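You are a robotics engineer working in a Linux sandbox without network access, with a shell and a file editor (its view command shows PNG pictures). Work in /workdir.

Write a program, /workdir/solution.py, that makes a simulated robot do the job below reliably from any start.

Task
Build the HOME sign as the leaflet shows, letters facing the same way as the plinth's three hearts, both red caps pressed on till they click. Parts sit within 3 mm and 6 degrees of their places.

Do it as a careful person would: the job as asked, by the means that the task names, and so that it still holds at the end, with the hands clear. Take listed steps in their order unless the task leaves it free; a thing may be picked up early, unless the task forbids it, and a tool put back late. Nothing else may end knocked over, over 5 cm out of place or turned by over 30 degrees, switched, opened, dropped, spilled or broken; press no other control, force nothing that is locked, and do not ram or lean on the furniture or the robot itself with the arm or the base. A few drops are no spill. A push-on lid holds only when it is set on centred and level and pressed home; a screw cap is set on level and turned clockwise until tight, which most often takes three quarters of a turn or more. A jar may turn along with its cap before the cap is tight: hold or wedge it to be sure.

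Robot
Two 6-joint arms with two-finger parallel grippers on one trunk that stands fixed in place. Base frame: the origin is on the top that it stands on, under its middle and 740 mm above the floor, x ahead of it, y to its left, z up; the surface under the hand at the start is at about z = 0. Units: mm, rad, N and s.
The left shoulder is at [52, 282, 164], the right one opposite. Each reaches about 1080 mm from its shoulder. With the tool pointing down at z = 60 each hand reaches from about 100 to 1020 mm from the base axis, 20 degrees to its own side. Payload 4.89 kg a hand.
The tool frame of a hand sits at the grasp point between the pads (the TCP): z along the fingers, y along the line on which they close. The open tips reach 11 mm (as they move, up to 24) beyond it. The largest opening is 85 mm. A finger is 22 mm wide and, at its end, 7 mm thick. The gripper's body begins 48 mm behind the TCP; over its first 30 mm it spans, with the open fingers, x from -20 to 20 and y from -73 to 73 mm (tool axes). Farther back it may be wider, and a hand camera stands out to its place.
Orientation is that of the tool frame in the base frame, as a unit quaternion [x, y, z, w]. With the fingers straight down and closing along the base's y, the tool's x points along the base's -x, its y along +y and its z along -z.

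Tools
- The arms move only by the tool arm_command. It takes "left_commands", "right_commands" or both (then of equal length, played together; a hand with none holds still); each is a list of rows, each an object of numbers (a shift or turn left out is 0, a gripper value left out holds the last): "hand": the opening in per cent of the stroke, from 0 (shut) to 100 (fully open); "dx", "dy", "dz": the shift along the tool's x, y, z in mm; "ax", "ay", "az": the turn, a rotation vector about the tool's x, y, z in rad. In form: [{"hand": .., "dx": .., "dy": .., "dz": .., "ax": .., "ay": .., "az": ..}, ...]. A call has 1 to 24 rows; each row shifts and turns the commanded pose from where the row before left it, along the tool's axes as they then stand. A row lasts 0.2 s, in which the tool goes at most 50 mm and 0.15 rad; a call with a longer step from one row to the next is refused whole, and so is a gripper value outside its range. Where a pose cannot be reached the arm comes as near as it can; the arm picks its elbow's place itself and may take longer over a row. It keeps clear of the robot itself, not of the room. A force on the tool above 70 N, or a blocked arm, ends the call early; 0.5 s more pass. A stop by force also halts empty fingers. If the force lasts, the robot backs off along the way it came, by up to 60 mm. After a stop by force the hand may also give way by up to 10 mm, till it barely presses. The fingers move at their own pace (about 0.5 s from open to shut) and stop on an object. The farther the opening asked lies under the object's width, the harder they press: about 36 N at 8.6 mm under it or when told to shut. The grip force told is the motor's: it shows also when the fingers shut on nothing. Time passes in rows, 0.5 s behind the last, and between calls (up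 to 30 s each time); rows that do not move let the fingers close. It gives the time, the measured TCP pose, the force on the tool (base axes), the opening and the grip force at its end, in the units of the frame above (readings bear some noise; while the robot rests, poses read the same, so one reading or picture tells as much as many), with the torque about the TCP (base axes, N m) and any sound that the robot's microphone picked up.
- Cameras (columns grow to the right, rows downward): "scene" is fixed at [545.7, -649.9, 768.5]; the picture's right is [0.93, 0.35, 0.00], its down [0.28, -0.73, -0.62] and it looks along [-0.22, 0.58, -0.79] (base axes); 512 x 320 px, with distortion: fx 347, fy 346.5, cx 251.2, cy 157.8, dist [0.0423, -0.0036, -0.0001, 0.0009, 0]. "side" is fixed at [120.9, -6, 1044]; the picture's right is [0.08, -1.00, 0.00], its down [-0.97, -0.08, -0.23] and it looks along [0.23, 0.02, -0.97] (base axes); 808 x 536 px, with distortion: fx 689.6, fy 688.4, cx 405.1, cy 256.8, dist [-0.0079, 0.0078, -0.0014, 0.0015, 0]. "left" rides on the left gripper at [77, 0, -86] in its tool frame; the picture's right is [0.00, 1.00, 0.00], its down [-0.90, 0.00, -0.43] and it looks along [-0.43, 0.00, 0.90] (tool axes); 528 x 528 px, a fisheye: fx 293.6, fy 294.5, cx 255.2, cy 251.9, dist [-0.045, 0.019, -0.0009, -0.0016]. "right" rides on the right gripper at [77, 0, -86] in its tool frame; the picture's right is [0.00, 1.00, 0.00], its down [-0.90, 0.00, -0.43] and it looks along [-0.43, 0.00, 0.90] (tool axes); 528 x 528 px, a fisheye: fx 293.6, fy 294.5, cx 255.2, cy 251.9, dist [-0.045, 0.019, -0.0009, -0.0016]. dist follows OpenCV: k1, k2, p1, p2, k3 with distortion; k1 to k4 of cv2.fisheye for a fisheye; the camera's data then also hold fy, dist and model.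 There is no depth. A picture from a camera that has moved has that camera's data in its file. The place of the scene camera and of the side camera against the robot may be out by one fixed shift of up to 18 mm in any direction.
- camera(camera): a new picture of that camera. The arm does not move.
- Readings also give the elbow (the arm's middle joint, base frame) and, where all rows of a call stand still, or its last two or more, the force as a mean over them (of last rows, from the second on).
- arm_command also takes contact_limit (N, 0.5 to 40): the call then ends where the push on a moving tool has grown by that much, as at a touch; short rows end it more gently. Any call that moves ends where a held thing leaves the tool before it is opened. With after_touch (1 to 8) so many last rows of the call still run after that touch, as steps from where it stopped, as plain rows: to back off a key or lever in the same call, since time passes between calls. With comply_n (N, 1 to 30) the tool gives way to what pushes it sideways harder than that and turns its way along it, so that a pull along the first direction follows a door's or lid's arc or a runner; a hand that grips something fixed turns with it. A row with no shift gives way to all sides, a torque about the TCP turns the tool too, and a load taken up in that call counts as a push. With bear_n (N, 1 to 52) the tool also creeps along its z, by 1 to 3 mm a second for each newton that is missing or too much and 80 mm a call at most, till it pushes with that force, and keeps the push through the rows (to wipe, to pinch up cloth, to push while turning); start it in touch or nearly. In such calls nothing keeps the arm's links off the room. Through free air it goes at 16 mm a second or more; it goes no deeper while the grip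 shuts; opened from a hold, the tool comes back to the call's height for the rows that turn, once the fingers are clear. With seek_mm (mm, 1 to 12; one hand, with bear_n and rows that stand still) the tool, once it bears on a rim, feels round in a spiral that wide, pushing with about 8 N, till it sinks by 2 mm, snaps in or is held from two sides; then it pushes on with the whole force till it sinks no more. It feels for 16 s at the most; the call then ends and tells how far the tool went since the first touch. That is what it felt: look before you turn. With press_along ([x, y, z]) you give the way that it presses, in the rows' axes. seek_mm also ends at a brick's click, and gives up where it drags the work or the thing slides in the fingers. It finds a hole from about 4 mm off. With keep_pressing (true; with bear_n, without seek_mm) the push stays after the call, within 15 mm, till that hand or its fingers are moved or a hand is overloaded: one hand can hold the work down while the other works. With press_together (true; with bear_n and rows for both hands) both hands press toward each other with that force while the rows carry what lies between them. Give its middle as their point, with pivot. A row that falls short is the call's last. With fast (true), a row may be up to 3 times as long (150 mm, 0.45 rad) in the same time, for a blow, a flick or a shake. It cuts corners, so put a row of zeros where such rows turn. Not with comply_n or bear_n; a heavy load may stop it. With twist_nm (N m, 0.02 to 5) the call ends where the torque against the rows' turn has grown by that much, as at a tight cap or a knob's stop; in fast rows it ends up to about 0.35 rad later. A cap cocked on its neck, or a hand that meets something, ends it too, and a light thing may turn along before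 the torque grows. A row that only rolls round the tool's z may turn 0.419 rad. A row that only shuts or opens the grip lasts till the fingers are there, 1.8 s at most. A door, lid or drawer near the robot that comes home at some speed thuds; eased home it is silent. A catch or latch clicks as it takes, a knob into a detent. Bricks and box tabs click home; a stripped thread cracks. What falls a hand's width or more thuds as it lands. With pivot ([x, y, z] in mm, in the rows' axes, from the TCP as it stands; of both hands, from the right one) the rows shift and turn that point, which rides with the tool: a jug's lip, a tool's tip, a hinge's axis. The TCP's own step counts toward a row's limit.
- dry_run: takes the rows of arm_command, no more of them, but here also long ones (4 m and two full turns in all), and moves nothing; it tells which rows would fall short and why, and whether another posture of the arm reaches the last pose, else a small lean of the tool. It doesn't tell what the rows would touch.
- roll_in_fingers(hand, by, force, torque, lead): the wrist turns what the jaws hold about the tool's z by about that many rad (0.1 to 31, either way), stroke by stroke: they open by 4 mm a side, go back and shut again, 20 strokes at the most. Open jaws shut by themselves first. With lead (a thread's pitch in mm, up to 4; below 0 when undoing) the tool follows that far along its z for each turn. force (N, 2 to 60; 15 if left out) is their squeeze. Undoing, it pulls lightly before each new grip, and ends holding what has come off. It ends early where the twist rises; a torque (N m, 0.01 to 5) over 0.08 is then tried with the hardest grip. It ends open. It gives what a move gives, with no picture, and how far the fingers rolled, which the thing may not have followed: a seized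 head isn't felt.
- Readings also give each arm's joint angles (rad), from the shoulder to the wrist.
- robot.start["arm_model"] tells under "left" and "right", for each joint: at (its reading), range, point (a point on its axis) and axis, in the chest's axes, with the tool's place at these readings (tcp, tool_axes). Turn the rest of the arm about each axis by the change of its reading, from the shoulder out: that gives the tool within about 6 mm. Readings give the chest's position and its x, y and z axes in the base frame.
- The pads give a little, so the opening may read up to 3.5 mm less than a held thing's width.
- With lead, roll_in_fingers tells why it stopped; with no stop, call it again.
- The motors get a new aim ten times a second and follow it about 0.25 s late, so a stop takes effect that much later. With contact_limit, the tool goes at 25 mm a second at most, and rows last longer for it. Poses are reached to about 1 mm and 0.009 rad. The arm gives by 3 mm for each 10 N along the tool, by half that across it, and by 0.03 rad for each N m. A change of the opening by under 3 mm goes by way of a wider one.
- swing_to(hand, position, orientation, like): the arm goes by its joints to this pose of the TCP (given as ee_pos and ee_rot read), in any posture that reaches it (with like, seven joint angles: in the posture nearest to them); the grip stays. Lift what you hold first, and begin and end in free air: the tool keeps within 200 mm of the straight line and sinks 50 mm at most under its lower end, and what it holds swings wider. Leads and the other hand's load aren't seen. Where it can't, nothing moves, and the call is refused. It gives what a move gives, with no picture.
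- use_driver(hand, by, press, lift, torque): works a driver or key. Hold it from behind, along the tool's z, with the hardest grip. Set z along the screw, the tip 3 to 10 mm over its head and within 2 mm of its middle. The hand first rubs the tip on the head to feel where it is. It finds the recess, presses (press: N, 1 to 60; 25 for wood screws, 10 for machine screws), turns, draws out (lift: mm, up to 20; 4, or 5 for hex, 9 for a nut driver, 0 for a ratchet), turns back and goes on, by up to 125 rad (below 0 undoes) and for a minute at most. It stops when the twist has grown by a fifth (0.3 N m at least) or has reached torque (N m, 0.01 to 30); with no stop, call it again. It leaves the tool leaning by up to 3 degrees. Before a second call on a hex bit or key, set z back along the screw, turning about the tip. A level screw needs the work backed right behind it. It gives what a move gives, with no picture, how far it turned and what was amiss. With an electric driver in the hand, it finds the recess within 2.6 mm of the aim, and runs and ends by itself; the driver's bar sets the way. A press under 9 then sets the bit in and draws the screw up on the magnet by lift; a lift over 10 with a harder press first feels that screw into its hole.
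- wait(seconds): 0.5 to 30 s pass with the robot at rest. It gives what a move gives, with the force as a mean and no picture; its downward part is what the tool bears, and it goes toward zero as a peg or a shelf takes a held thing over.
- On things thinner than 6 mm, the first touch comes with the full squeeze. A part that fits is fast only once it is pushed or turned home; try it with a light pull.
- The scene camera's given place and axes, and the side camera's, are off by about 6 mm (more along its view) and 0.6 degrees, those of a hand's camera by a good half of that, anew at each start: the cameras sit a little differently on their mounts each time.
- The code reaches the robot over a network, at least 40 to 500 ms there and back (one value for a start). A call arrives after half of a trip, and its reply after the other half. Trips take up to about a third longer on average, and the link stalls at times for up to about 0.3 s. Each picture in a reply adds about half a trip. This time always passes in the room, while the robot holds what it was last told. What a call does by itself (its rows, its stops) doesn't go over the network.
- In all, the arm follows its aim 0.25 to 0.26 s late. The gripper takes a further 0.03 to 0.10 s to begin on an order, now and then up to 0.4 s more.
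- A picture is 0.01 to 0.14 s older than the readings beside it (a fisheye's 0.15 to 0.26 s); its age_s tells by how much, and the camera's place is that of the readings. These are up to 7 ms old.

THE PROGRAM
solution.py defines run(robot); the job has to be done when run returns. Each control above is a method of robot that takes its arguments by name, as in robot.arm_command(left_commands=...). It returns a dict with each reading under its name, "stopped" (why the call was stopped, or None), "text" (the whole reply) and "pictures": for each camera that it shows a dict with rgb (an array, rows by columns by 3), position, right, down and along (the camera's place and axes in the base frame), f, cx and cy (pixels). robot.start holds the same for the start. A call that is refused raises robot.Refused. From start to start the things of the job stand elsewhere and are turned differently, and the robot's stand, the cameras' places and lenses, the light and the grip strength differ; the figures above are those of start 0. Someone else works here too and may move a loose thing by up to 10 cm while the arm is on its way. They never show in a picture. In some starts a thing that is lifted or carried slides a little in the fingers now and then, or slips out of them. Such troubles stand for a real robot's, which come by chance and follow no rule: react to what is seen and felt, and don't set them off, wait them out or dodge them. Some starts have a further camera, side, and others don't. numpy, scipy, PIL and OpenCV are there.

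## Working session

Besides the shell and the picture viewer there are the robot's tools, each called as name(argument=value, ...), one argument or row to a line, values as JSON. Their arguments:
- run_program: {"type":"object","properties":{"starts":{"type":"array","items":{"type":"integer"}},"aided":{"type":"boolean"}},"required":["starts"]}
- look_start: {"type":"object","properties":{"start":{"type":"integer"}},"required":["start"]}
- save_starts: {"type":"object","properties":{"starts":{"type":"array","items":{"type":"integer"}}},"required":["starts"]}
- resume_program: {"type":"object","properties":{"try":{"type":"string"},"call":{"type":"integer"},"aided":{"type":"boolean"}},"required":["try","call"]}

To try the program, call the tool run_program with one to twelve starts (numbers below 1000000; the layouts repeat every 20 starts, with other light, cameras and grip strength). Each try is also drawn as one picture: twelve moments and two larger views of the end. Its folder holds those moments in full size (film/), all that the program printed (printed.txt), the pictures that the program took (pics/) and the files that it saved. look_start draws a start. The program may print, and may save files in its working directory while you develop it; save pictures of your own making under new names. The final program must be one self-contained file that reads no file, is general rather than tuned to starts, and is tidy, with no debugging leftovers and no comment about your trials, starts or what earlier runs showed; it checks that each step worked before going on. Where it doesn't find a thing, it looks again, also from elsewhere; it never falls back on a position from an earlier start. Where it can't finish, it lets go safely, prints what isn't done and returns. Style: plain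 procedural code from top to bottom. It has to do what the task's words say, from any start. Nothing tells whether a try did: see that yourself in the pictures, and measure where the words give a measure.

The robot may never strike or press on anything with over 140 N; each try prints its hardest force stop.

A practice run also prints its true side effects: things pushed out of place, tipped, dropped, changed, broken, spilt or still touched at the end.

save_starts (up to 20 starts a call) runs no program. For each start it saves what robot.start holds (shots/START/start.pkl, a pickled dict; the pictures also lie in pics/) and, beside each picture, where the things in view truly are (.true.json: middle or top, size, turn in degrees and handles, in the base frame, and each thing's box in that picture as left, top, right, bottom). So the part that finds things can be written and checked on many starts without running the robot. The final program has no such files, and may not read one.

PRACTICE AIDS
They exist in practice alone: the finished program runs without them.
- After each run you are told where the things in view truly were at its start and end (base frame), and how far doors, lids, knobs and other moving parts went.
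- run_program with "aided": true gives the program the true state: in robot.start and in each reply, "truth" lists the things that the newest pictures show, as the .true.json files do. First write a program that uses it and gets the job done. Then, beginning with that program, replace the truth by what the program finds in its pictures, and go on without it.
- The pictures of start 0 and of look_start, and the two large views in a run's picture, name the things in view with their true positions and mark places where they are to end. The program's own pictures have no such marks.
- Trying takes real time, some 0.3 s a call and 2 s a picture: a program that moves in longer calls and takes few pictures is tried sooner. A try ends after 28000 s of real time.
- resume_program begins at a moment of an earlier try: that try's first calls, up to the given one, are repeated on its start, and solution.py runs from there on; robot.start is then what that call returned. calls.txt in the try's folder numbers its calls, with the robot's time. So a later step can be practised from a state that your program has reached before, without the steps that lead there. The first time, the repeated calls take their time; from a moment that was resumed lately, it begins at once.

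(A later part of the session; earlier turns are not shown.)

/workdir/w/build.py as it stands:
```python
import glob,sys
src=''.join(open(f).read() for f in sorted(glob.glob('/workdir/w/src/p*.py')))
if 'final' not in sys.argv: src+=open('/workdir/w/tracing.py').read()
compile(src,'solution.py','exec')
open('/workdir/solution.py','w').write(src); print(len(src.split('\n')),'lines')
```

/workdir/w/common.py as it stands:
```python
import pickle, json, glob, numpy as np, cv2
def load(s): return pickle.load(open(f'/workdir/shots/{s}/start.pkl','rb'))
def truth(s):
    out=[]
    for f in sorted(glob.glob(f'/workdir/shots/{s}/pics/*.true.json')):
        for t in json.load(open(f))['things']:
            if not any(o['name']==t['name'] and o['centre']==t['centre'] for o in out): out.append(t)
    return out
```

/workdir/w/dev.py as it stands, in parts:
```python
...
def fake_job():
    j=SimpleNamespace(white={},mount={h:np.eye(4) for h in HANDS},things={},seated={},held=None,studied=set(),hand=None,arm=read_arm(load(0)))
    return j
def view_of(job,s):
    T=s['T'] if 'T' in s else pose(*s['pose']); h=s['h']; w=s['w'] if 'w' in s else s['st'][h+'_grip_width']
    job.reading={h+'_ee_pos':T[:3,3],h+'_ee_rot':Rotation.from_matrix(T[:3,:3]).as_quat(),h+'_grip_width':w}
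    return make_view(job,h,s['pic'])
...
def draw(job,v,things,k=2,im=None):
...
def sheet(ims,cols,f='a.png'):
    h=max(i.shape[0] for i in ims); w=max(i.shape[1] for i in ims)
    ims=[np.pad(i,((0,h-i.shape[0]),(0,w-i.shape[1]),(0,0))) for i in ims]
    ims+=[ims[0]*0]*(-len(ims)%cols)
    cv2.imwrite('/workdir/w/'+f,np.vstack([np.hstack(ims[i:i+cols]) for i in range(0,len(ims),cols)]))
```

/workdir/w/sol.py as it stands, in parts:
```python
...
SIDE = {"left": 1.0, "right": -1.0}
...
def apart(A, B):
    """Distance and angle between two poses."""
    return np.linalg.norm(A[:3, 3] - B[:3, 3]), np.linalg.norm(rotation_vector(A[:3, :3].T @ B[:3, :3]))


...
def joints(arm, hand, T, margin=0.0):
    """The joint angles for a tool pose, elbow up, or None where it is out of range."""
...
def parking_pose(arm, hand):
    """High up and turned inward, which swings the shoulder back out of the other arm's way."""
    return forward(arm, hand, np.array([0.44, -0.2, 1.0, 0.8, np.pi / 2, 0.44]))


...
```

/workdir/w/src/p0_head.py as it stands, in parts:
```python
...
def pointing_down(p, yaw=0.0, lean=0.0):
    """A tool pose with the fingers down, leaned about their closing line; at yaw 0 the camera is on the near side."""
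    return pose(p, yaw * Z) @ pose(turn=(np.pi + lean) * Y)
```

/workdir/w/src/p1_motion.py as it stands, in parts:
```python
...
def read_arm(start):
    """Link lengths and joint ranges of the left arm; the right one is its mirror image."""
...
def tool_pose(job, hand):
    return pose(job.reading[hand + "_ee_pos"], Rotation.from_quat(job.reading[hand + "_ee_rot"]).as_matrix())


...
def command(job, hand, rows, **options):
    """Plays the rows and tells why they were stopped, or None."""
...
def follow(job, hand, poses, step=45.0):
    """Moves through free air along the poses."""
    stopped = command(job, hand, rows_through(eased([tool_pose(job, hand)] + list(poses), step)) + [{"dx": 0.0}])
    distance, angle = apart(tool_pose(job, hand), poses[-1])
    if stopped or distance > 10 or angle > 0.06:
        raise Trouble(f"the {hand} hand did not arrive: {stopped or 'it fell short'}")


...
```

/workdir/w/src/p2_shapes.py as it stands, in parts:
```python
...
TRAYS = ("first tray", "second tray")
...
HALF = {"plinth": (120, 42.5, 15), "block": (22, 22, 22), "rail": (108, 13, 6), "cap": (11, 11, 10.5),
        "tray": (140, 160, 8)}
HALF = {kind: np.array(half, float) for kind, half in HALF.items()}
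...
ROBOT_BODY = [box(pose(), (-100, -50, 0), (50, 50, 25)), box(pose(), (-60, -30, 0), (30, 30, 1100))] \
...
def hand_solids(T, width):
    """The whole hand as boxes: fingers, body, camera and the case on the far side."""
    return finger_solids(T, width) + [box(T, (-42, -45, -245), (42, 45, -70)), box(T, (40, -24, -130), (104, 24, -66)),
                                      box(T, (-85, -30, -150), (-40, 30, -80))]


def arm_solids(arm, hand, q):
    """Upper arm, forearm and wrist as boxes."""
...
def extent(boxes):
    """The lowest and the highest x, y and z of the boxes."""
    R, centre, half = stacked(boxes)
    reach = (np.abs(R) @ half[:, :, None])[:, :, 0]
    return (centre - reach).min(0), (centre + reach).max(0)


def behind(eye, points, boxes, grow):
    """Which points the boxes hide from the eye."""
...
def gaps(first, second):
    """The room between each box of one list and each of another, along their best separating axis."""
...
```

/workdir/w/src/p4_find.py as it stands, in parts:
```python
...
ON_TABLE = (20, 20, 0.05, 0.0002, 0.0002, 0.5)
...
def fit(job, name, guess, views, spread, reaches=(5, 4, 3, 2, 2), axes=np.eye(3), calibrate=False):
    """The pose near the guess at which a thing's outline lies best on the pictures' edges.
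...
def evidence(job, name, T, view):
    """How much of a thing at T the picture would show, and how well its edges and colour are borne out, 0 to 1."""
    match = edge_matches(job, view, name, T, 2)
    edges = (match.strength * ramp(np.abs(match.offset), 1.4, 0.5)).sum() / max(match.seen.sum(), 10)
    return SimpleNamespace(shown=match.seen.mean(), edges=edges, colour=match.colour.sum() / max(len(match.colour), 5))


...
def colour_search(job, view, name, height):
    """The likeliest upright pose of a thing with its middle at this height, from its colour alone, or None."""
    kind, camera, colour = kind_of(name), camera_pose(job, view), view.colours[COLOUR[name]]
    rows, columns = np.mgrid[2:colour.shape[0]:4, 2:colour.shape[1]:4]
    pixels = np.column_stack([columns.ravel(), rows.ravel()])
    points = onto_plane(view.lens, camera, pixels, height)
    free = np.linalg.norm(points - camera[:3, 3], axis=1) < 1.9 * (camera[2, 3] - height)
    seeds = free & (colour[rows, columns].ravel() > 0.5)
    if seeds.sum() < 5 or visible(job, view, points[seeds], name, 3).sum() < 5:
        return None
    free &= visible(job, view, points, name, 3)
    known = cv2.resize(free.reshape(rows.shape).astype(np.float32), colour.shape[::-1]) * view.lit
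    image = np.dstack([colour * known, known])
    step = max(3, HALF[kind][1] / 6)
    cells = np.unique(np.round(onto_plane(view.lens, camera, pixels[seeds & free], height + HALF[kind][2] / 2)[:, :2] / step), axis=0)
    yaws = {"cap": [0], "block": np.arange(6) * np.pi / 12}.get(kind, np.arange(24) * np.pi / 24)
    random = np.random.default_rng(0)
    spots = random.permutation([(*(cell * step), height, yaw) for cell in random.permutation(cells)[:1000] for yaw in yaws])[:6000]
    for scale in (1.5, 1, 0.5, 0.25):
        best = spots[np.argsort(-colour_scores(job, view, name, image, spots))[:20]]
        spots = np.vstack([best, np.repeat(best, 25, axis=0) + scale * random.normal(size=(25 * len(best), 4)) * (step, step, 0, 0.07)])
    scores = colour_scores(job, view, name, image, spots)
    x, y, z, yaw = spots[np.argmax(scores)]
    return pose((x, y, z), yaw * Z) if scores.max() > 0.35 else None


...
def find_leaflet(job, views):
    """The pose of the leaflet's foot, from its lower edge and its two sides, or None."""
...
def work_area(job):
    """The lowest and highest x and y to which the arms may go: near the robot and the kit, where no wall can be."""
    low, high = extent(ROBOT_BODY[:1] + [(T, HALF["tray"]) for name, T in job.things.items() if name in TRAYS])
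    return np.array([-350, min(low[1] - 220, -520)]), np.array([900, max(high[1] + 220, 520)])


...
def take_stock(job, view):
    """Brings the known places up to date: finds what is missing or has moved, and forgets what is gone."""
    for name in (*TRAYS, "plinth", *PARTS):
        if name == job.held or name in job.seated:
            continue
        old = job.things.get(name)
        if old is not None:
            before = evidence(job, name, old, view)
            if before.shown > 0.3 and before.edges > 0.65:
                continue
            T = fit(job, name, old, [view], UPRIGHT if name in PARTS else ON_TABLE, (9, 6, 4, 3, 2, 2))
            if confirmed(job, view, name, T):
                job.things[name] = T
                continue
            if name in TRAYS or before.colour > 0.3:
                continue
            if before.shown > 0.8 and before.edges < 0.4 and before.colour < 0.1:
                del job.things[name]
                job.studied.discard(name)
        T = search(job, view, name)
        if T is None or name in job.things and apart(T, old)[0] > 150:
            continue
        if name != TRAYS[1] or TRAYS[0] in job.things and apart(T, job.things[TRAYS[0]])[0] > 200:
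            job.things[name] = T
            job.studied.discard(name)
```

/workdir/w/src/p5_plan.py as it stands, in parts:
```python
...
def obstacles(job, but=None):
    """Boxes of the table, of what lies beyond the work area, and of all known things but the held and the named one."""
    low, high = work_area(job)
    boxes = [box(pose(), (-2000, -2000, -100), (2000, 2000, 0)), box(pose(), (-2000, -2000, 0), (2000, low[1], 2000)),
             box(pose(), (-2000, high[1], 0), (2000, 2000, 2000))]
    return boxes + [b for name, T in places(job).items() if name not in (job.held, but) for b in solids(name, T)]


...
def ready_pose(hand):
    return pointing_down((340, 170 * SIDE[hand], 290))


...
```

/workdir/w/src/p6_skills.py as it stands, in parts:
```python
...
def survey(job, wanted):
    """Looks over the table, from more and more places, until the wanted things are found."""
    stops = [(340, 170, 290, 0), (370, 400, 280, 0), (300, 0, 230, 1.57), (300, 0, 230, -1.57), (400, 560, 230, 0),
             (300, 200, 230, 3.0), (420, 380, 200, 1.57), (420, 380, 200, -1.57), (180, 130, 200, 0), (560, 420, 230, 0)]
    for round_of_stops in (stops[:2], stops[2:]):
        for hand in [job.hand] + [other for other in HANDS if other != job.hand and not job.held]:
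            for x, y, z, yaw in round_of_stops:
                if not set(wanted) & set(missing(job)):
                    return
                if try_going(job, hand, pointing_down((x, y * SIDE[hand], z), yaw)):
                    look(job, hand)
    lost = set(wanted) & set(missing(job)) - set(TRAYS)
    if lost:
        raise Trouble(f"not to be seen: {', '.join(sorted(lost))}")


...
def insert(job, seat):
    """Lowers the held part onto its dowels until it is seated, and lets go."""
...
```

run_program(
  starts=[40],
  aided=true,
)

```text
start 40: the program crashed; ended at 44 s after 25 calls; force stops 0; side effects: none; picture: runs/008_start40/film.png
truly, at the start (base frame, mm): sign plinth middle [315.0, -43.0, 50.0], turned -90.0 degrees; black letter block middle [346.0, 219.0, 27.0], turned -91.0 degrees; white letter block middle [355.0, 322.0, 27.0], turned 76.0 degrees; blue letter block middle [477.0, 31.0, 22.0], turned 43.0 degrees; purple letter block middle [435.0, 158.0, 27.0], turned -37.0 degrees; sign rail middle [379.0, -346.0, 19.0], turned 37.0 degrees; red dowel cap middle [427.0, -69.0, 10.0], turned -30.0 degrees; red dowel cap middle [231.0, -95.0, 10.0], turned 62.0 degrees; sign leaflet middle [639.0, -76.0, 133.0], turned -89.0 degrees; rail tray middle [338.0, -386.0, 8.0], turned -100.0 degrees; letter tray middle [361.0, 244.0, 8.0], turned -90.0 degrees
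truly, at the end (base frame, mm): sign plinth middle [315.0, -43.0, 50.0], turned -90.0 degrees; black letter block middle [346.0, 219.0, 27.0], turned -91.0 degrees; white letter block middle [355.0, 322.0, 27.0], turned 76.0 degrees; blue letter block middle [477.0, 31.0, 22.0], turned 43.0 degrees; purple letter block middle [435.0, 158.0, 27.0], turned -37.0 degrees; sign rail middle [379.0, -346.0, 19.0], turned 37.0 degrees; red dowel cap middle [427.0, -69.0, 10.0], turned -30.0 degrees; red dowel cap middle [231.0, -95.0, 10.0], turned 62.0 degrees; rail tray middle [338.0, -386.0, 8.0], turned -100.0 degrees; sign leaflet middle [639.0, -76.0, 133.0], turned -89.0 degrees
the right hand has no free way to [ 340. -170.  290.]
no hand gets a view of the plinth
no hand gets a view of the plinth
no hand gets a view of the plinth
no hand gets a view of the plinth
no hand gets a view of the plinth
Traceback (most recent call last):
  File "solution.py", line 1396, in run
    try: _run(_Robot(robot))
         ~~~~^^^^^^^^^^^^^^^
  File "solution.py", line 1316, in run
    go(job, job.hand, ready_pose(job.hand))
    ~~^^^^^^^^^^^^^^^^^^^^^^^^^^^^^^^^^^^^^
  File "solution.py", line 863, in go
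    raise Trouble(f"the {hand} hand has no free way to {target[:3, 3].round()}")
<run_path>.Trouble: the right hand has no free way to [ 340. -170.  290.]
```

```bash
cd /workdir
head -50 runs/008_start40/log.txt | cut -c1-220; wc -l w/src/*
```

```text
> first_look   @0
   picture 0 left T(339.1 171.9 289.8|y180.0 t0.0)
   picture 1 right T(337.8 -169.4 287.2|y180.0 t0.0)
    stock: E block new T(437.8 155.2 24.9|y53.0 t0.2) err [ 2.81 -2.77 -2.13] yaw 90.0 (true tilt 0)
    stock: H block new T(348.9 216.1 24.5|y-1.3 t0.0) err [ 2.94 -2.91 -2.51] yaw 89.7 (true tilt 0)
    stock: M block new T(460.8 43.5 39.2|y45.7 t18.9) err [-16.25  12.55  17.25] yaw 2.7 (true tilt 0)
    stock: first cap new T(233.6 -95.9 12.4|y-1.2 t0.0) err [ 2.61 -0.9   2.4 ] yaw -63.2 (true tilt 0)
    stock: first tray new T(363.0 240.9 8.0|y90.4 t0.0) 
    stock: heart block new T(358.4 320.3 24.6|y75.1 t0.3) err [ 3.4  -1.71 -2.36] yaw -0.9 (true tilt 0)
    stock: plinth new T(316.6 -45.7 19.0|y89.9 t0.0) err [ 1.62 -2.73 -0.  ] yaw 179.9 (true tilt 0)
    stock: second cap new T(427.4 -71.2 12.4|y12.1 t0.0) err [ 0.45 -2.18  2.43] yaw 42.1 (true tilt 0)
    stock: E block from T(437.8 155.2 24.9|y53.0 t0.2) T(434.3 160.5 25.6|y52.9 t0.3) err [-0.73  2.53 -1.43] yaw 89.9 (true tilt 0)
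    stock: H block from T(348.9 216.1 24.5|y-1.3 t0.0) T(345.1 221.9 24.7|y-1.3 t0.1) err [-0.93  2.9  -2.26] yaw 89.7 (true tilt 0)
    stock: M block from T(460.8 43.5 39.2|y45.7 t18.9) T(475.4 30.1 24.1|y43.2 t0.2) err [-1.59 -0.94  2.09] yaw 0.2 (true tilt 0)
    stock: rail new T(379.9 -347.7 18.6|y37.1 t0.3) err [ 0.86 -1.71 -0.41] yaw 0.1 (true tilt 0)
> survey  [second tray]  @7
  > park  right  @7
    !! TROUBLE the right hand has no free way to [ 340. -170.  290.]
> recover   @7
     cmd right 1 {} stop: None pos [ 337.8 -169.5  287.2] F [ 0.3 -0.8 -0.6] w 85.4 t 20.3
     cmd right 1 {} stop: None pos [ 337.8 -169.5  287.2] F [0.9 0.1 0.8] w 85.4 t 22.1
> survey  [plinth]  @10
> calibrate  right  @10
  !! TROUBLE no hand gets a view of the plinth
> recover   @10
     cmd right 1 {} stop: None pos [ 337.8 -169.5  287.2] F [0.3 0.6 0.2] w 85.4 t 24.6
     cmd right 1 {} stop: None pos [ 337.8 -169.5  287.2] F [0.2 0.5 1.1] w 85.4 t 26.3
> survey  [plinth]  @13
> calibrate  right  @13
  !! TROUBLE no hand gets a view of the plinth
> recover   @13
     cmd right 1 {} stop: None pos [ 337.8 -169.5  287.2] F [-0.4 -0.6  0.2] w 85.4 t 28.8
     cmd right 1 {} stop: None pos [ 337.8 -169.5  287.2] F [-0.9  0.6  0.1] w 85.4 t 30.6
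> survey  [plinth]  @16
> calibrate  right  @16
  !! TROUBLE no hand gets a view of the plinth
> recover   @16
     cmd right 1 {} stop: None pos [ 337.8 -169.5  287.2] F [-0.2 -0.5  0.1] w 85.4 t 33.0
     cmd right 1 {} stop: None pos [ 337.8 -169.5  287.2] F [0.1 0.1 0.4] w 85.4 t 34.9
> survey  [plinth]  @19
> calibrate  right  @19
  !! TROUBLE no hand gets a view of the plinth
> recover   @19
     cmd right 1 {} stop: None pos [ 337.8 -169.5  287.2] F [-0.4  0.9  0.4] w 85.4 t 37.9
     cmd right 1 {} stop: None pos [ 337.8 -169.5  287.2] F [-0.5 -1.   0.9] w 85.4 t 39.7
> survey  [plinth]  @22
> calibrate  right  @22
  !! TROUBLE no hand gets a view of the plinth
> recover   @22
     cmd right 1 {} stop: None pos [ 337.8 -169.5  287.2] F [ 0.  -0.5 -0.2] w 85.4 t 42.0
   61 w/src/p0_head.py
  144 w/src/p1_motion.py
  215 w/src/p2_shapes.py
  100 w/src/p3_view.py
  280 w/src/p4_find.py
  196 w/src/p5_plan.py
  248 w/src/p6_skills.py
   72 w/src/p7_run.py
 1316 total
```

```bash
cd /workdir/w; cat >> dev.py <<'E'
def replay(run):
    S=pickle.load(open(f'/workdir/runs/{run}/shots.pkl','rb')); job=fake_job(); job.views={}
    def at(i):
        s=S[i]; job.white=dict(s['white']); job.mount=dict(s['mount']); job.things=dict(s['things']); job.seated=dict(s['seated']); job.held=s['held']; job.grip=s['grip']; job.hand=s['h']
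        v=view_of(job,s); job.views[s['h']]=v; return v
    return S,job,at
E
cat > t7.py <<'E'
from dev import *
S,job,at=replay('008_start40')
v0=at(0); v=at(1); job.things['leaflet']=find_leaflet(job,[v0,v]); take_stock(job,v0); take_stock(job,v)
print(job.things['leaflet'][:3,3])
T=ready_pose('right'); q=joints(job.arm,'right',T); print(q)
ar=obstacles(job); print(gaps(arm_solids(job.arm,'right',q),ar)[:,:5], gaps(hand_solids(T,85),ar+ROBOT_BODY).min(1))
for b in arm_solids(job.arm,'right',q): print(extent([b]))
g=colour_search(job,v,'second tray',8); F=fit(job,'second tray',g,[v],ON_TABLE); print(g[:3,3],F[:3,3],evidence(job,'second tray',F,v))
sheet([draw(job,v,{**job.things,'second tray':F},k=1.3),cv2.resize(cv2.cvtColor((v.colours['green']*255).astype(np.uint8),8),None,fx=1.3,fy=1.3),draw(job,v0,job.things,k=1.3)],3)
E
python3 t7.py
```

```text
[549.52 -82.42   0.  ]
[ 0.36 -0.34  1.99  1.66  1.57  0.36]
[[106.47  93.07 809.34 456.48 654.72]
 [473.37 -24.16 844.19 440.3  393.97]
 [482.   171.4  713.03 377.38 322.88]] [175.   180.41 184.   176.   180.3  193.3  205.5  153.   141.   235.  ]
(array([-213.3 , -426.93,  106.47]), array([  98.66, -208.24,  641.76]))
(array([-157.64, -544.16,  473.37]), array([ 360.14, -243.09,  625.25]))
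(array([ 183.85, -348.6 ,  482.  ]), array([ 429.75, -111.93,  582.  ]))
[358.48 233.3    8.  ] [358.77 228.62   8.  ] namespace(shown=np.float64(0.6916666666666667), edges=np.float64(0.9692192393613149), colour=np.float32(0.67143965))
```

View /workdir/w/a.png

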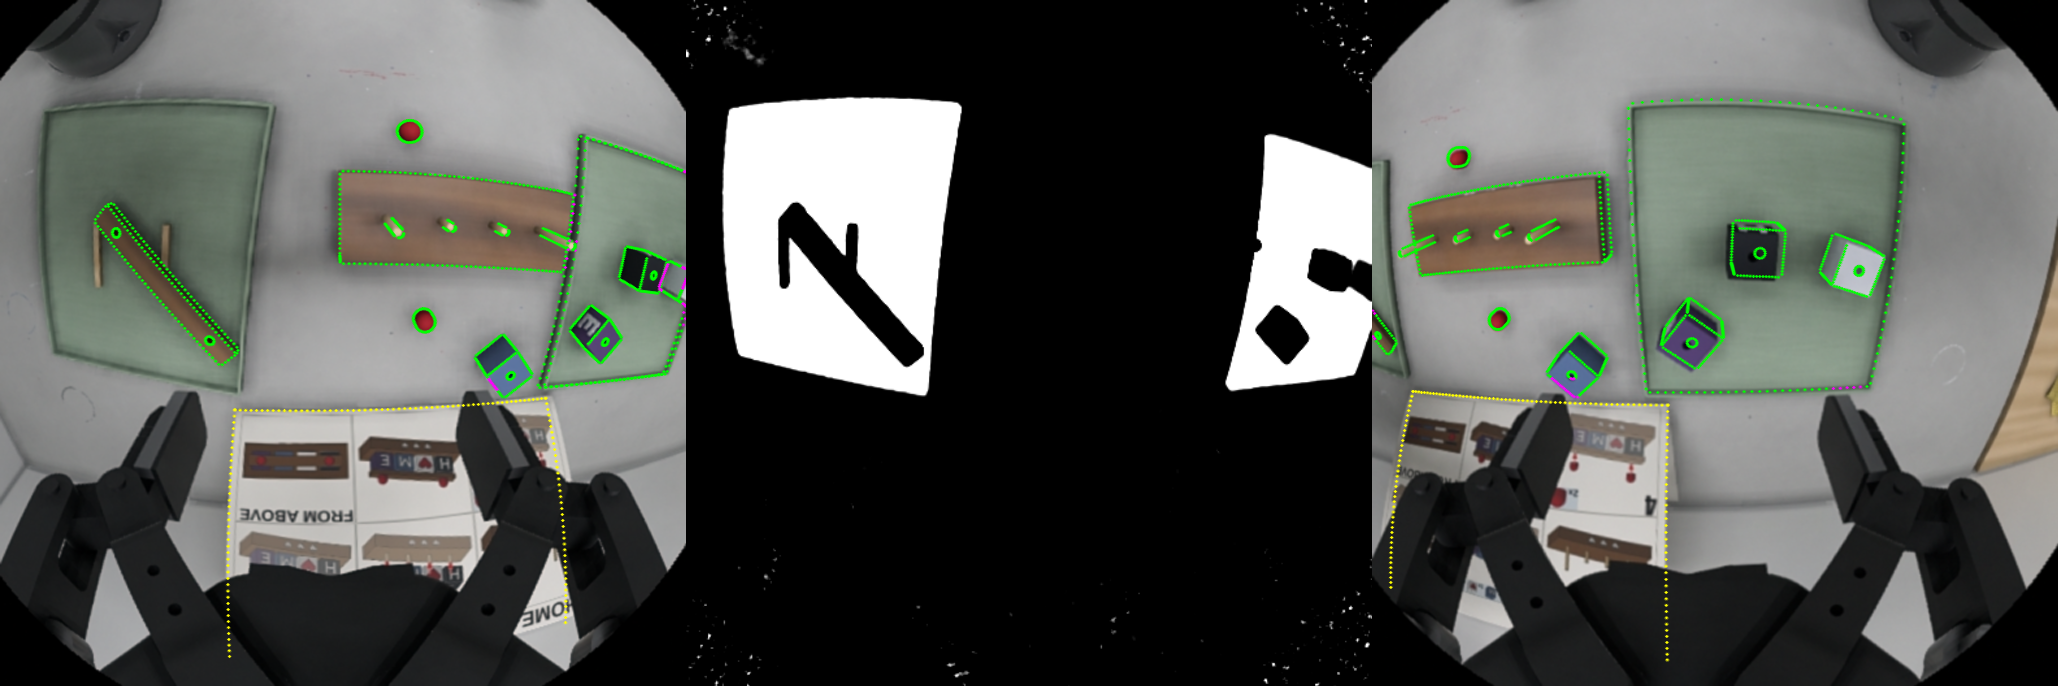

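```bash
cd /workdir/w; python3 - <<'E'
f='src/p4_find.py'; s=open(f).read()
s=s.replace('''    seeds = free & (colour''','''    if name == TRAYS[1] and TRAYS[0] in job.things:
        free &= ~behind(camera[:3, 3], points, [(job.things[TRAYS[0]], HALF[kind])], 15)
    seeds = free & (colour''')
s=s.replace('''        if T is None or name in job.things and apart(T, old)[0] > 150:
            continue
        if name != TRAYS[1] or TRAYS[0] in job.things and apart(T, job.things[TRAYS[0]])[0] > 200:
''','''        if T is not None and (name not in job.things or apart(T, old)[0] < 150):
''')
s=s.replace('''        if name == job.held or name in job.seated:
''','''        if name == job.held or name in job.seated or name == TRAYS[1] and TRAYS[0] not in job.things:
''')
s=s.replace("- 220, -520)","- 220, -550)").replace("+ 220, 520)","+ 220, 550)")
open(f,'w').write(s)
f='src/p5_plan.py'; s=open(f).read()
s=s.replace("(340, 170 * SIDE[hand], 290)","(345, 150 * SIDE[hand], 300)")
open(f,'w').write(s)
f='src/p6_skills.py'; s=open(f).read()
s=s.replace("(340, 170, 290, 0), ","(345, 150, 300, 0), ")
open(f,'w').write(s)
E
python3 - <<'E'
import sys; sys.path.insert(0,'/workdir/w')
from dev import *
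job=fake_job()
for T in (ready_pose('right'),parking_pose(job.arm,'right')):
    q=joints(job.arm,'right',T); print(q,extent(arm_solids(job.arm,'right',q)))
E
python3 build.py
```

```text
[ 0.41 -0.29  1.94  1.65  1.57  0.41] (array([-199.96, -544.55,  108.47]), array([439.7 , -90.79, 645.88]))
[ 0.44 -0.2   1.    0.8   1.57  0.44] (array([-165.48, -540.38,  112.88]), array([ 369.26, -112.51,  924.49]))
1401 lines
```

run_program(
  starts=[40],
  aided=true,
)

```text
start 40: the program ran to its end; ended at 533 s after 360 calls; force stops 0; side effects: hs cap1 is still touched; picture: runs/009_start40/film.png
truly, at the start (base frame, mm): sign plinth middle [315.0, -43.0, 50.0], turned -90.0 degrees; black letter block middle [346.0, 219.0, 27.0], turned -91.0 degrees; white letter block middle [355.0, 322.0, 27.0], turned 76.0 degrees; blue letter block middle [477.0, 31.0, 22.0], turned 43.0 degrees; purple letter block middle [435.0, 158.0, 27.0], turned -37.0 degrees; sign rail middle [379.0, -346.0, 19.0], turned 37.0 degrees; red dowel cap middle [427.0, -69.0, 10.0], turned -30.0 degrees; red dowel cap middle [231.0, -95.0, 10.0], turned 62.0 degrees; sign leaflet middle [639.0, -76.0, 133.0], turned -89.0 degrees; rail tray middle [338.0, -386.0, 8.0], turned -100.0 degrees; letter tray middle [361.0, 244.0, 8.0], turned -90.0 degrees
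truly, at the end (base frame, mm): sign plinth middle [314.0, -43.0, 50.0], turned -90.0 degrees; black letter block middle [314.0, 34.0, 56.0], turned -90.0 degrees; white letter block middle [314.0, -16.0, 56.0], turned -90.0 degrees; blue letter block middle [315.0, -70.0, 56.0], turned -90.0 degrees; purple letter block middle [315.0, -122.0, 56.0], turned -90.0 degrees; sign rail middle [314.0, -42.0, 84.0], turned 90.0 degrees; red dowel cap middle [427.0, -69.0, 10.0], turned -30.0 degrees; red dowel cap middle [344.0, -148.0, 285.0], turned 12.0 degrees; sign leaflet middle [639.0, -76.0, 133.0], turned -89.0 degrees; rail tray middle [338.0, -386.0, 8.0], turned -100.0 degrees
the first cap has slid too far in the fingers
the first cap has slid too far in the fingers
the first cap has slid too far in the fingers
the first cap has slid too far in the fingers
the first cap has slid too far in the fingers
the first cap has slid too far in the fingers
```

```bash
cd /workdir; grep -v "stock:" runs/009_start40/log.txt | cut -c1-200 | awk 'NR<75'; echo ...; grep -v "stock:" runs/009_start40/log.txt | cut -c1-220 | awk '/fetch  rail/{p=1} p' | head -62; tail -1 runs/009_start40/log.txt
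```

```text
> first_look   @0
   picture 0 left T(344.6 151.7 299.7|y180.0 t0.0)
   picture 1 right T(343.0 -149.5 297.8|y180.0 t0.0)
> survey  []  @7
> survey  [plinth]  @7
> calibrate  right  @7
   picture 2 right T(290.8 -107.4 138.0|y-112.6 t0.3)
   picture 3 right T(287.6 21.0 137.7|y112.4 t0.1)
   picture 4 right T(427.8 -44.9 196.2|y-0.0 t0.4)
   picture 5 right T(339.2 21.3 136.6|y67.6 t0.3)
 mount [ 0.11 -0.54  2.01] [-0.33  1.56  2.73] [0.88, 0.83, 0.9, 0.93]
> study  plinth [view2,view3,view4,view5]  @25
   faces [T(314.3 -43.3 19.0|y-90.1 t0.0),20.85]
 studied plinth T(314.3 -43.3 19.0|y-90.1 t0.0) err [-0.7  -0.34  0.02] yaw -0.1 (true tilt 0) [0.88, 0.83, 0.9, 0.93]
> calibrate  left  @25
  > park  right  @25
   picture 6 left T(288.2 -106.7 137.6|y-112.6 t0.1)
   picture 7 left T(291.1 19.0 137.4|y112.6 t0.2)
   picture 8 left T(424.9 -45.2 197.3|y0.0 t0.5)
   picture 9 left T(337.6 -108.6 139.1|y-67.5 t0.0)
 mount [ 2.7  -1.87 -0.76] [-0.35  1.85 -3.82] [0.88, 0.85, 0.89, 0.86]
> study  plinth [view6,view7,view8,view9]  @46
   faces [T(314.3 -43.1 19.0|y-90.0 t0.0),19.83]
 studied plinth T(314.3 -43.1 19.0|y-90.0 t0.0) err [-0.65 -0.11  0.  ] yaw 0.0 (true tilt 0) [0.88, 0.85, 0.88, 0.86]
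> survey  [H block]  @46
> fetch  H block  @46
  > study  H block  @46
     picture 10 left T(357.0 186.4 81.9|y-67.5 t0.0)
     picture 11 left T(306.4 219.6 84.7|y-179.9 t0.2)
     faces [T(346.2 218.7 26.9|y-90.7 t0.2),61.16]
   studied H block T(346.2 218.7 26.9|y-90.7 t0.2) err [ 0.18 -0.28 -0.1 ] yaw 0.3 (true tilt 0) [0.88, 0.98]
  > pick  H block plan(left T(346.2 218.7 42.1|y179.3 t0.2) w44 gap8 grip[ 0.    0.   15.23]) [view10,view11]  @54
       cmd left 1 {} stop: None pos [306.4 219.6  84.7] F [-0.7  0.4  0.4] w 60.3 t 118.8
     picture 12 left T(345.7 218.4 91.4|y179.3 t0.3)
     settle 0.7 calls 7 from [-0.48 -0.13 13.27] to [ 0.02 -0.43  0.27] mrad [ 0.39 -3.98  0.77]
       cmd left 10 {'contact_limit': 6} stop: None pos [346.  218.9  42.4] F [-0.9  0.3  0. ] w 60.3 t 133.3
     settle 0.4 calls 0 from [-0.18  0.24  0.27] to [-0.18  0.24  0.27] mrad [ 0.39 -3.98  0.77]
       cmd left 1 {} stop: None pos [345.9 218.9  42.5] F [-0.3 -0.7  0.4] w 43.9 t 134.8
> survey  [plinth]  @69
> insert  T(-78.0 0.0 37.0|y0.0 t0.0)  @69
  > line_up  T(-78.0 0.0 37.0|y0.0 t0.0)  @69
     picture 13 left T(314.6 33.6 159.3|y179.8 t0.1)
     grip [-0.56 -0.02 15.8 ] tilt(y) 0.5 {'shown': 0.81, 'edges': 0.82, 'colour': 0.74} plinth T(314.3 -43.1 19.0|y-90.0 t0.0) {'shown': 0.86, 'edges': 0.74, 'colour': 0.82}
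     settle calls 7 from [ 0.13 -1.23 18.51] to [-0.17 -0.13 -0.59] mrad [-1.14 -0.17  2.05]
     picture 14 left T(314.2 34.7 140.3|y-179.9 t0.5)
     grip [-0.58 -0.14 15.57] tilt(y) 0.5 {'shown': 0.81, 'edges': 0.84, 'colour': 0.75} plinth T(314.9 -43.2 19.0|y-90.0 t0.0) {'shown': 0.82, 'edges': 0.87, 'colour': 0.86}
     settle calls 5 from [-0.32 -0.35 -0.25] to [ 0.18 -0.15 -0.05] mrad [ 0.07 -0.38  3.35]
   height over 68.95
     cmd left 18 {'contact_limit': 8} stop: stopped in row 18 (left hand): the force on the tool changed by as much as was asked; the commanded pose now lies on the row's line, as far along as the too
   height over -0.15
   height over -0.15
  > let_go   @88
       cmd left 1 {} stop: None pos [313.6  33.4  71.1] F [0.5 0.  0.2] w 53.1 t 160.4
       cmd left 1 {} stop: None pos [314.   35.1 115.5] F [-0.4 -1.   0. ] w 84.6 t 163.2
> survey  [plinth]  @91
> survey  [heart block]  @91
> fetch  heart block  @91
  > study  heart block  @91
     picture 15 left T(316.8 320.8 83.8|y180.0 t0.3)
     picture 16 left T(368.6 286.3 87.2|y-67.4 t0.1)
     faces [T(355.3 321.8 27.2|y75.8 t0.4),12.34]
   studied heart block T(355.3 321.8 27.2|y75.8 t0.4) err [ 0.34 -0.16  0.23] yaw -0.2 (true tilt 0) [0.86, 0.87]
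  > pick  heart block plan(left T(355.3 321.9 42.5|y-104.2 t0.3) w44 gap8 grip[ 0.    0.   15.23]) [view15,view16]  @99
       cmd left 1 {} stop: None pos [368.6 286.3  87.2] F [-0.9  0.3  0.5] w 60.2 t 176.8
     picture 17 left T(356.4 322.1 93.5|y-104.3 t0.4)
     settle 0.7 calls 2 from [ 1.33  0.2  15.04] to [-0.27  0.3   0.04] mrad [-2.17  0.   -1.52]
       cmd left 10 {'contact_limit': 6} stop: None pos [355.9 321.4  42.8] F [ 0.  -0.9 -0.5] w 60.2 t 186.3
     settle 0.4 calls 7 from [ 0.64 -0.46  0.34] to [-0.36  1.14 -0.36] mrad [ 3.08 -3.5   4.1 ]
       cmd left 1 {} stop: None pos [354.9 322.9  42.4] F [-0.3 -0.4  0.6] w 44.1 t 194.9
> survey  [plinth]  @116
> insert  T(-26.0 0.0 37.0|y0.0 t0.0)  @116
  > line_up  T(-26.0 0.0 37.0|y0.0 t0.0)  @116
     picture 18 left T(316.4 -19.6 125.2|y90.1 t0.3)
     grip [ 0.83 -0.53 15.37] tilt(y) 0.9 {'shown': 0.81, 'edges': 0.96, 'colour': 0.39} plinth T(314.8 -43.1 19.0|y-90.1 t0.0) {'shown': 0.42, 'edges': 0.52, 'colour': 0.87}
...
> fetch  rail  @253
  > study  rail  @253
    > park  left  @253
     picture 33 right T(368.8 -344.6 127.9|y179.9 t0.1)
     picture 34 right T(381.1 -341.1 131.5|y68.0 t0.3)
   studied rail T(378.5 -345.8 19.1|y37.0 t0.3) err [-0.48  0.18  0.06] yaw 0.0 (true tilt 0) [0.96, 0.93]
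  > pick  rail plan(right T(378.5 -345.7 39.1|y37.0 t0.3) w26 gap8 grip[ 0.    0.   20.07]) [view33,view34]  @265
       cmd right 1 {} stop: None pos [ 381.1 -341.1  131.4] F [0.5 0.8 1.2] w 41.7 t 419.4
     picture 35 right T(377.3 -345.3 87.0|y36.6 t0.4)
     settle 0.7 calls 3 from [-1.09  0.35 27.86] to [ 0.21 -0.35  0.36] mrad [-2.04 -3.1   0.81]
       cmd right 6 {'contact_limit': 6} stop: None pos [ 377.7 -346.5   39.1] F [-0.1  0.1  0.9] w 41.7 t 428.9
     settle 0.4 calls 2 from [-0.75 -0.76 -0.04] to [ 0.15  0.04 -0.24] mrad [ 5.55 -0.56  0.82]
       cmd right 1 {} stop: None pos [ 378.6 -345.7   39.1] F [-0.4  0.1 -0.4] w 26.0 t 431.9
> survey  [plinth]  @278
> insert  T(0.0 0.0 65.0|y180.0 t0.0)  @278
  > line_up  T(0.0 0.0 65.0|y180.0 t0.0)  @278
     picture 36 right T(312.1 -42.6 146.7|y89.9 t0.1)
     grip [ 0.   -0.34 23.5 ] tilt(y) 0.6 {'shown': 0.8, 'edges': 0.9, 'colour': 0.82} plinth T(314.0 -42.2 19.0|y-89.7 t0.0) {'shown': 0.31, 'edges': 0.88, 'colour': 0.99}
     settle calls 7 from [-1.93 -0.01 14.24] to [ 0.07 -0.41 -0.76] mrad [ 0.08 -5.91  0.72]
     picture 37 right T(314.1 -43.0 131.7|y90.3 t0.7)
     grip [-0.03 -0.6  22.98] tilt(y) 0.0 {'shown': 0.8, 'edges': 0.95, 'colour': 0.95} plinth T(313.7 -42.3 19.0|y-89.8 t0.0) {'shown': 0.3, 'edges': 0.91, 'colour': 0.99}
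     settle calls 7 from [-0.12 -0.58 -0.23] to [-0.22  0.02 -0.13] mrad [ 5.   -0.45 -0.29]
   height over 24.87
     cmd right 7 {'contact_limit': 8} stop: stopped in row 7 (right hand): the force on the tool changed by as much as was asked; the commanded pose now lies on the row's line, as far along as the tool got pos [314.5 -42
   height over 0.57
   height over 0.57
  > let_go   @299
       cmd right 1 {} stop: None pos [314.5 -42.7 107.4] F [0.3 0.4 0. ] w 34.7 t 458.9
       cmd right 1 {} stop: None pos [313.8 -42.2 135.5] F [-0.7  0.4  0.7] w 85.4 t 461.7
> survey  [plinth]  @302
> survey  [first cap]  @302
> fetch  first cap  @302
  > study  first cap  @302
     picture 38 right T(216.7 -88.8 56.1|y157.6 t0.1)
     picture 39 right T(245.4 -95.4 55.9|y-0.2 t0.3)
   studied first cap T(230.9 -95.6 10.5|y-10.5 t0.0) err [-0.07 -0.59  0.48] yaw -72.5 (true tilt 0) [1.0, 1.0]
  > pick  first cap plan(right T(230.9 -95.6 26.7|y-130.5 t0.0) w22 gap8 grip[ 0.    0.   16.22]) [view38,view39]  @311
       cmd right 1 {} stop: None pos [245.5 -95.4  55.8] F [-0.7  0.3 -0.1] w 38.3 t 480.4
     picture 40 right T(231.2 -98.0 80.2|y-130.6 t0.0)
     settle 0.7 calls 2 from [ 0.27 -2.42 29.  ] to [ 0.07  0.08 -0.1 ] mrad [ 0.08  0.09 -3.08]
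       cmd right 7 {'contact_limit': 6} stop: None pos [232.1 -95.7  26.5] F [-0.3  0.  -0.6] w 38.3 t 492.0
     settle 0.4 calls 7 from [ 1.17 -0.11 -0.2 ] to [-0.23  0.09 -0.6 ] mrad [0.08 0.09 5.86]
       cmd right 1 {} stop: None pos [230.7 -95.5  26.1] F [ 0.  -0.3  0.6] w 21.7 t 500.0
> survey  [plinth]  @328
> insert  T(-78.0 0.0 81.5|y75.0 t0.0)  @328
  > line_up  T(-78.0 0.0 81.5|y75.0 t0.0)  @328
     picture 41 right T(311.5 35.7 148.6|y-134.6 t0.0)
     grip [ 0.23  0.12 15.81] tilt(y) -0.1 {'shown': 0.56, 'edges': 0.99, 'colour': 0.96} plinth T(313.6 -42.4 19.0|y-89.8 t0.0) {'shown': 0.33, 'edges': 0.83, 'colour': 0.92}
    !! TROUBLE the first cap has slid too far in the fingers
> recover   @332
> survey  [plinth]  @333
> insert  T(-78.0 0.0 81.5|y75.0 t0.0)  @333
  > line_up  T(-78.0 0.0 81.5|y75.0 t0.0)  @333
     picture 42 right T(315.1 34.8 148.2|y-134.6 t0.0)
     grip [ 0.    0.25 15.52] tilt(y) -0.1 {'shown': 0.56, 'edges': 0.94, 'colour': 0.98} plinth T(313.7 -42.8 19.0|y-89.8 t0.0) {'shown': 0.33, 'edges': 0.79, 'colour': 0.97}
    !! TROUBLE the first cap has slid too far in the fingers
> recover   @337
> survey  [plinth]  @338
> insert  T(-78.0 0.0 81.5|y75.0 t0.0)  @338
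  > line_up  T(-78.0 0.0 81.5|y75.0 t0.0)  @338
     picture 43 right T(312.7 34.0 145.9|y-135.1 t0.6)
     grip [-0.03  0.21 15.55] tilt(y) -0.1 {'shown': 0.56, 'edges': 1.0, 'colour': 0.97} plinth T(313.9 -42.8 18.9|y-89.9 t0.0) {'shown': 0.32, 'edges': 0.9, 'colour': 0.95}
END calls 360 pictures 47 real 401 s robot t 532.6
```

```bash
cd /workdir; grep -v "stock:" runs/009_start40/log.txt | awk '/fetch  heart/{p=1} /fetch  rail/{p=0} p' | grep -E "grip \[|height|stop: s|bear|TROUB|studied|faces|settle calls" | sed 's/the force on the tool changed.*pos/../' | cut -c1-190; grep -m1 "stopped in row 18" runs/009_start40/log.txt; grep "stock:" runs/009_start40/log.txt | tail -n +13 | cut -c1-170
```

```text
     faces [T(355.3 321.8 27.2|y75.8 t0.4),12.34]
   studied heart block T(355.3 321.8 27.2|y75.8 t0.4) err [ 0.34 -0.16  0.23] yaw -0.2 (true tilt 0) [0.86, 0.87]
     grip [ 0.83 -0.53 15.37] tilt(y) 0.9 {'shown': 0.81, 'edges': 0.96, 'colour': 0.39} plinth T(314.8 -43.1 19.0|y-90.1 t0.0) {'shown': 0.42, 'edges': 0.52, 'colour': 0.87}
     settle calls 7 from [ 2.02 -1.38 19.87] to [ 0.02 -0.08 -0.73] mrad [ 3.17 -1.89 -1.89]
     grip [ 1.26 -0.69 15.  ] tilt(y) 1.0 {'shown': 0.81, 'edges': 0.97, 'colour': 0.53} plinth T(313.9 -43.2 19.0|y-89.7 t0.0) {'shown': 0.47, 'edges': 0.87, 'colour': 0.97}
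     settle calls 7 from [ 0.06  0.31 -0.24] to [-0.14  1.51 -0.64] mrad [-5.95  3.74 -2.05]
   height over 33.35
     cmd left 10 {'contact_limit': 8} stop: stopped in row 10 (left hand): .. [314.5 -17.5  71.3] F [ 0.  -0.7 -0.2] w 44.1 t 224.1
   height over 0.34
   height over 0.34
     faces [T(476.7 30.8 22.2|y42.7 t0.3),4.00]
     faces [T(476.7 30.8 22.3|y42.7 t0.2),28.92]
   studied M block T(476.7 30.8 22.3|y42.7 t0.2) err [-0.25 -0.16  0.28] yaw -0.3 (true tilt 0) [0.92, 0.91, 1.0]
     grip [-0.1   0.11 15.58] tilt(y) 0.7 {'shown': 0.81, 'edges': 0.93, 'colour': 0.94} plinth T(313.7 -43.2 19.0|y-89.7 t0.0) {'shown': 0.45, 'edges': 0.84, 'colour': 1.0}
     settle calls 7 from [-1.13 -1.95 17.05] to [-0.13 -0.05 -0.05] mrad [-4.45  1.79 -3.66]
     grip [-0.48  0.36 15.52] tilt(y) 0.7 {'shown': 0.82, 'edges': 0.96, 'colour': 1.0} plinth T(314.0 -42.9 19.0|y-89.7 t0.0) {'shown': 0.44, 'edges': 0.91, 'colour': 1.0}
     settle calls 7 from [-0.28  0.11  0.02] to [ 1.12 -0.19  0.02] mrad [ 1.5  -0.58  2.08]
   height over 34.02
     cmd left 10 {'contact_limit': 8} stop: stopped in row 10 (left hand): .. [314.8 -69.7  71.8] F [-0.5  0.7 -0.4] w 43.9 t 311.0
   height over 0.32
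   height over 0.32
     faces [T(434.3 244.9 27.3|y130.5 t0.3),0.00]
     faces [T(434.5 244.8 27.2|y-49.6 t0.3),19.12]
   studied E block T(434.5 244.8 27.2|y-49.6 t0.3) err [-0.51 -0.23  0.18] yaw 0.4 (true tilt 0) [0.85, 0.91, 0.98]
     grip [-0.24  0.03 15.24] tilt(y) 0.9 {'shown': 0.81, 'edges': 0.93, 'colour': 1.0} plinth T(313.9 -42.7 19.0|y-89.7 t0.0) {'shown': 0.38, 'edges': 0.86, 'colour': 0.86}
     settle calls 7 from [-4.23  0.01 16.19] to [-0.33 -0.79 -0.31] mrad [0.83 0.12 4.32]
     grip [-0.11  0.09 15.34] tilt(y) 0.9 {'shown': 0.81, 'edges': 0.95, 'colour': 1.0} plinth T(313.8 -42.3 19.0|y-89.7 t0.0) {'shown': 0.33, 'edges': 0.83, 'colour': 0.95}
     settle calls 7 from [-0.46 -0.95 -0.41] to [-0.56 -0.65  0.09] mrad [ 6.57  3.44 -5.75]
   height over 69.09
     cmd left 19 {'contact_limit': 8} stop: stopped in row 19 (left hand): .. [ 314.5 -121.3   71.1] F [-0.5  0.7  0.7] w 44.1 t 393.5
   height over -0.21
   height over -0.21
     cmd left 18 {'contact_limit': 8} stop: stopped in row 18 (left hand): the force on the tool changed by as much as was asked; the commanded pose now lies on the row's line, as far along as the tool got pos [313.2  34.3  71.4] F [-0.1  0.   0.5] w 43.9 t 159.4
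    stock: second tray new T(338.6 -387.3 8.0|y80.2 t0.0) 
    stock: plinth from T(318.2 -42.5 19.0|y-90.3 t0.0) T(312.0 -46.2 19.0|y89.8 t0.0) err [-2.96 -3.18 -0.  ] yaw 179.8 (true tilt 0)
    stock: E block from T(433.0 155.5 26.7|y52.8 t0.5) T(432.3 162.5 25.8|y52.7 t0.4) err [-2.68  4.51 -1.16] yaw 89.7 (true tilt 0)
    stock: H block from T(344.3 216.2 26.2|y-1.4 t0.3) T(342.8 224.5 24.8|y-1.3 t0.3) err [-3.2   5.5  -2.22] yaw 89.7 (true tilt 0)
    stock: M block from T(475.4 27.5 21.9|y42.9 t0.6) T(474.6 34.2 21.6|y42.7 t0.2) err [-2.35  3.23 -0.43] yaw -0.3 (true tilt 0)
    stock: first cap from T(234.8 -94.7 10.7|y-13.8 t0.1) T(228.7 -91.6 10.3|y-10.7 t0.1) err [-2.34  3.39  0.3 ] yaw -72.7 (true tilt 0)
    stock: second cap from T(424.1 -72.5 10.9|y20.6 t0.0) T(424.1 -66.1 10.0|y22.7 t0.1) err [-2.92  2.9   0.04] yaw 52.7 (true tilt 0)
    stock: plinth from T(312.0 -46.2 19.0|y89.8 t0.0) T(316.7 -40.2 19.0|y89.9 t0.0) err [1.68 2.84 0.  ] yaw 179.9 (true tilt 0)
      stock: H block from T(342.8 224.5 24.8|y-1.3 t0.3) T(346.1 219.1 26.6|y-0.9 t0.3) err [ 0.07  0.06 -0.39] yaw 90.1 (true tilt 0)
      stock: second cap from T(428.8 -65.8 9.0|y22.4 t0.1) T(429.1 -72.6 8.9|y18.7 t0.1) err [ 2.06 -3.56 -1.1 ] yaw 48.7 (true tilt 0)
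      stock: E block from T(434.6 158.8 26.9|y53.2 t0.2) T(433.4 245.3 26.3|y40.6 t0.0) err [-1.57  0.35 -0.73] yaw 90.6 (true tilt 0)
```

```bash
cd /workdir; cat w/src/p0_head.py w/src/p1_motion.py > solution.py; cat >> solution.py <<'E'

import pickle
def run(robot):
    job=SimpleNamespace(robot=robot,reading=robot.start,arm=read_arm(robot.start)); out=[]
    h='left'; follow(job,h,[pointing_down((330,0,200),0.7)])
    def rec(tag): out.append((tag,tool_pose(job,h),job.reading[h+'_joint angles']))
    rec('start')
    for d,n in ((0.15,20),(-0.15,20)):
        for i in range(n): command(job,h,[{'dx':d},{'dx':0.0}]); rec(d)
    for i in range(4): command(job,h,[{'dx':0.0}]*2); rec(0)
    for d,n in ((0.002,10),(-0.002,10)):
        for i in range(n): command(job,h,[{'az':d},{'dx':0.0}]); rec(d)
    for i in range(12): command(job,h,[{'dz':2.0},{'dx':0.0}]); rec('z')
    pickle.dump(out,open('servo.pkl','wb'))
E
```

```text
(no output)
```

run_program(
  starts=[40],
  aided=true,
)

```text
start 40: the program ran to its end; ended at 80 s after 77 calls; force stops 0; side effects: none; picture: runs/010_start40/film.png
truly, at the start (base frame, mm): sign plinth middle [315.0, -43.0, 50.0], turned -90.0 degrees; black letter block middle [346.0, 219.0, 27.0], turned -91.0 degrees; white letter block middle [355.0, 322.0, 27.0], turned 76.0 degrees; blue letter block middle [477.0, 31.0, 22.0], turned 43.0 degrees; purple letter block middle [435.0, 158.0, 27.0], turned -37.0 degrees; sign rail middle [379.0, -346.0, 19.0], turned 37.0 degrees; red dowel cap middle [427.0, -69.0, 10.0], turned -30.0 degrees; red dowel cap middle [231.0, -95.0, 10.0], turned 62.0 degrees; sign leaflet middle [639.0, -76.0, 133.0], turned -89.0 degrees; rail tray middle [338.0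, -386.0, 8.0], turned -100.0 degrees; letter tray middle [361.0, 244.0, 8.0], turned -90.0 degrees
truly, at the end (base frame, mm): sign plinth middle [315.0, -43.0, 50.0], turned -90.0 degrees; black letter block middle [346.0, 219.0, 27.0], turned -91.0 degrees; white letter block middle [355.0, 322.0, 27.0], turned 76.0 degrees; blue letter block middle [477.0, 31.0, 22.0], turned 43.0 degrees; purple letter block middle [435.0, 158.0, 27.0], turned -37.0 degrees; sign rail middle [379.0, -346.0, 19.0], turned 37.0 degrees; red dowel cap middle [427.0, -69.0, 10.0], turned -30.0 degrees; red dowel cap middle [231.0, -95.0, 10.0], turned 62.0 degrees; sign leaflet middle [639.0, -76.0, 133.0], turned -89.0 degrees; letter tray middle [361.0, 244.0, 8.0], turned -90.0 degrees; rail tray middle [338.0, -386.0, 8.0], turned -100.0 degrees
```

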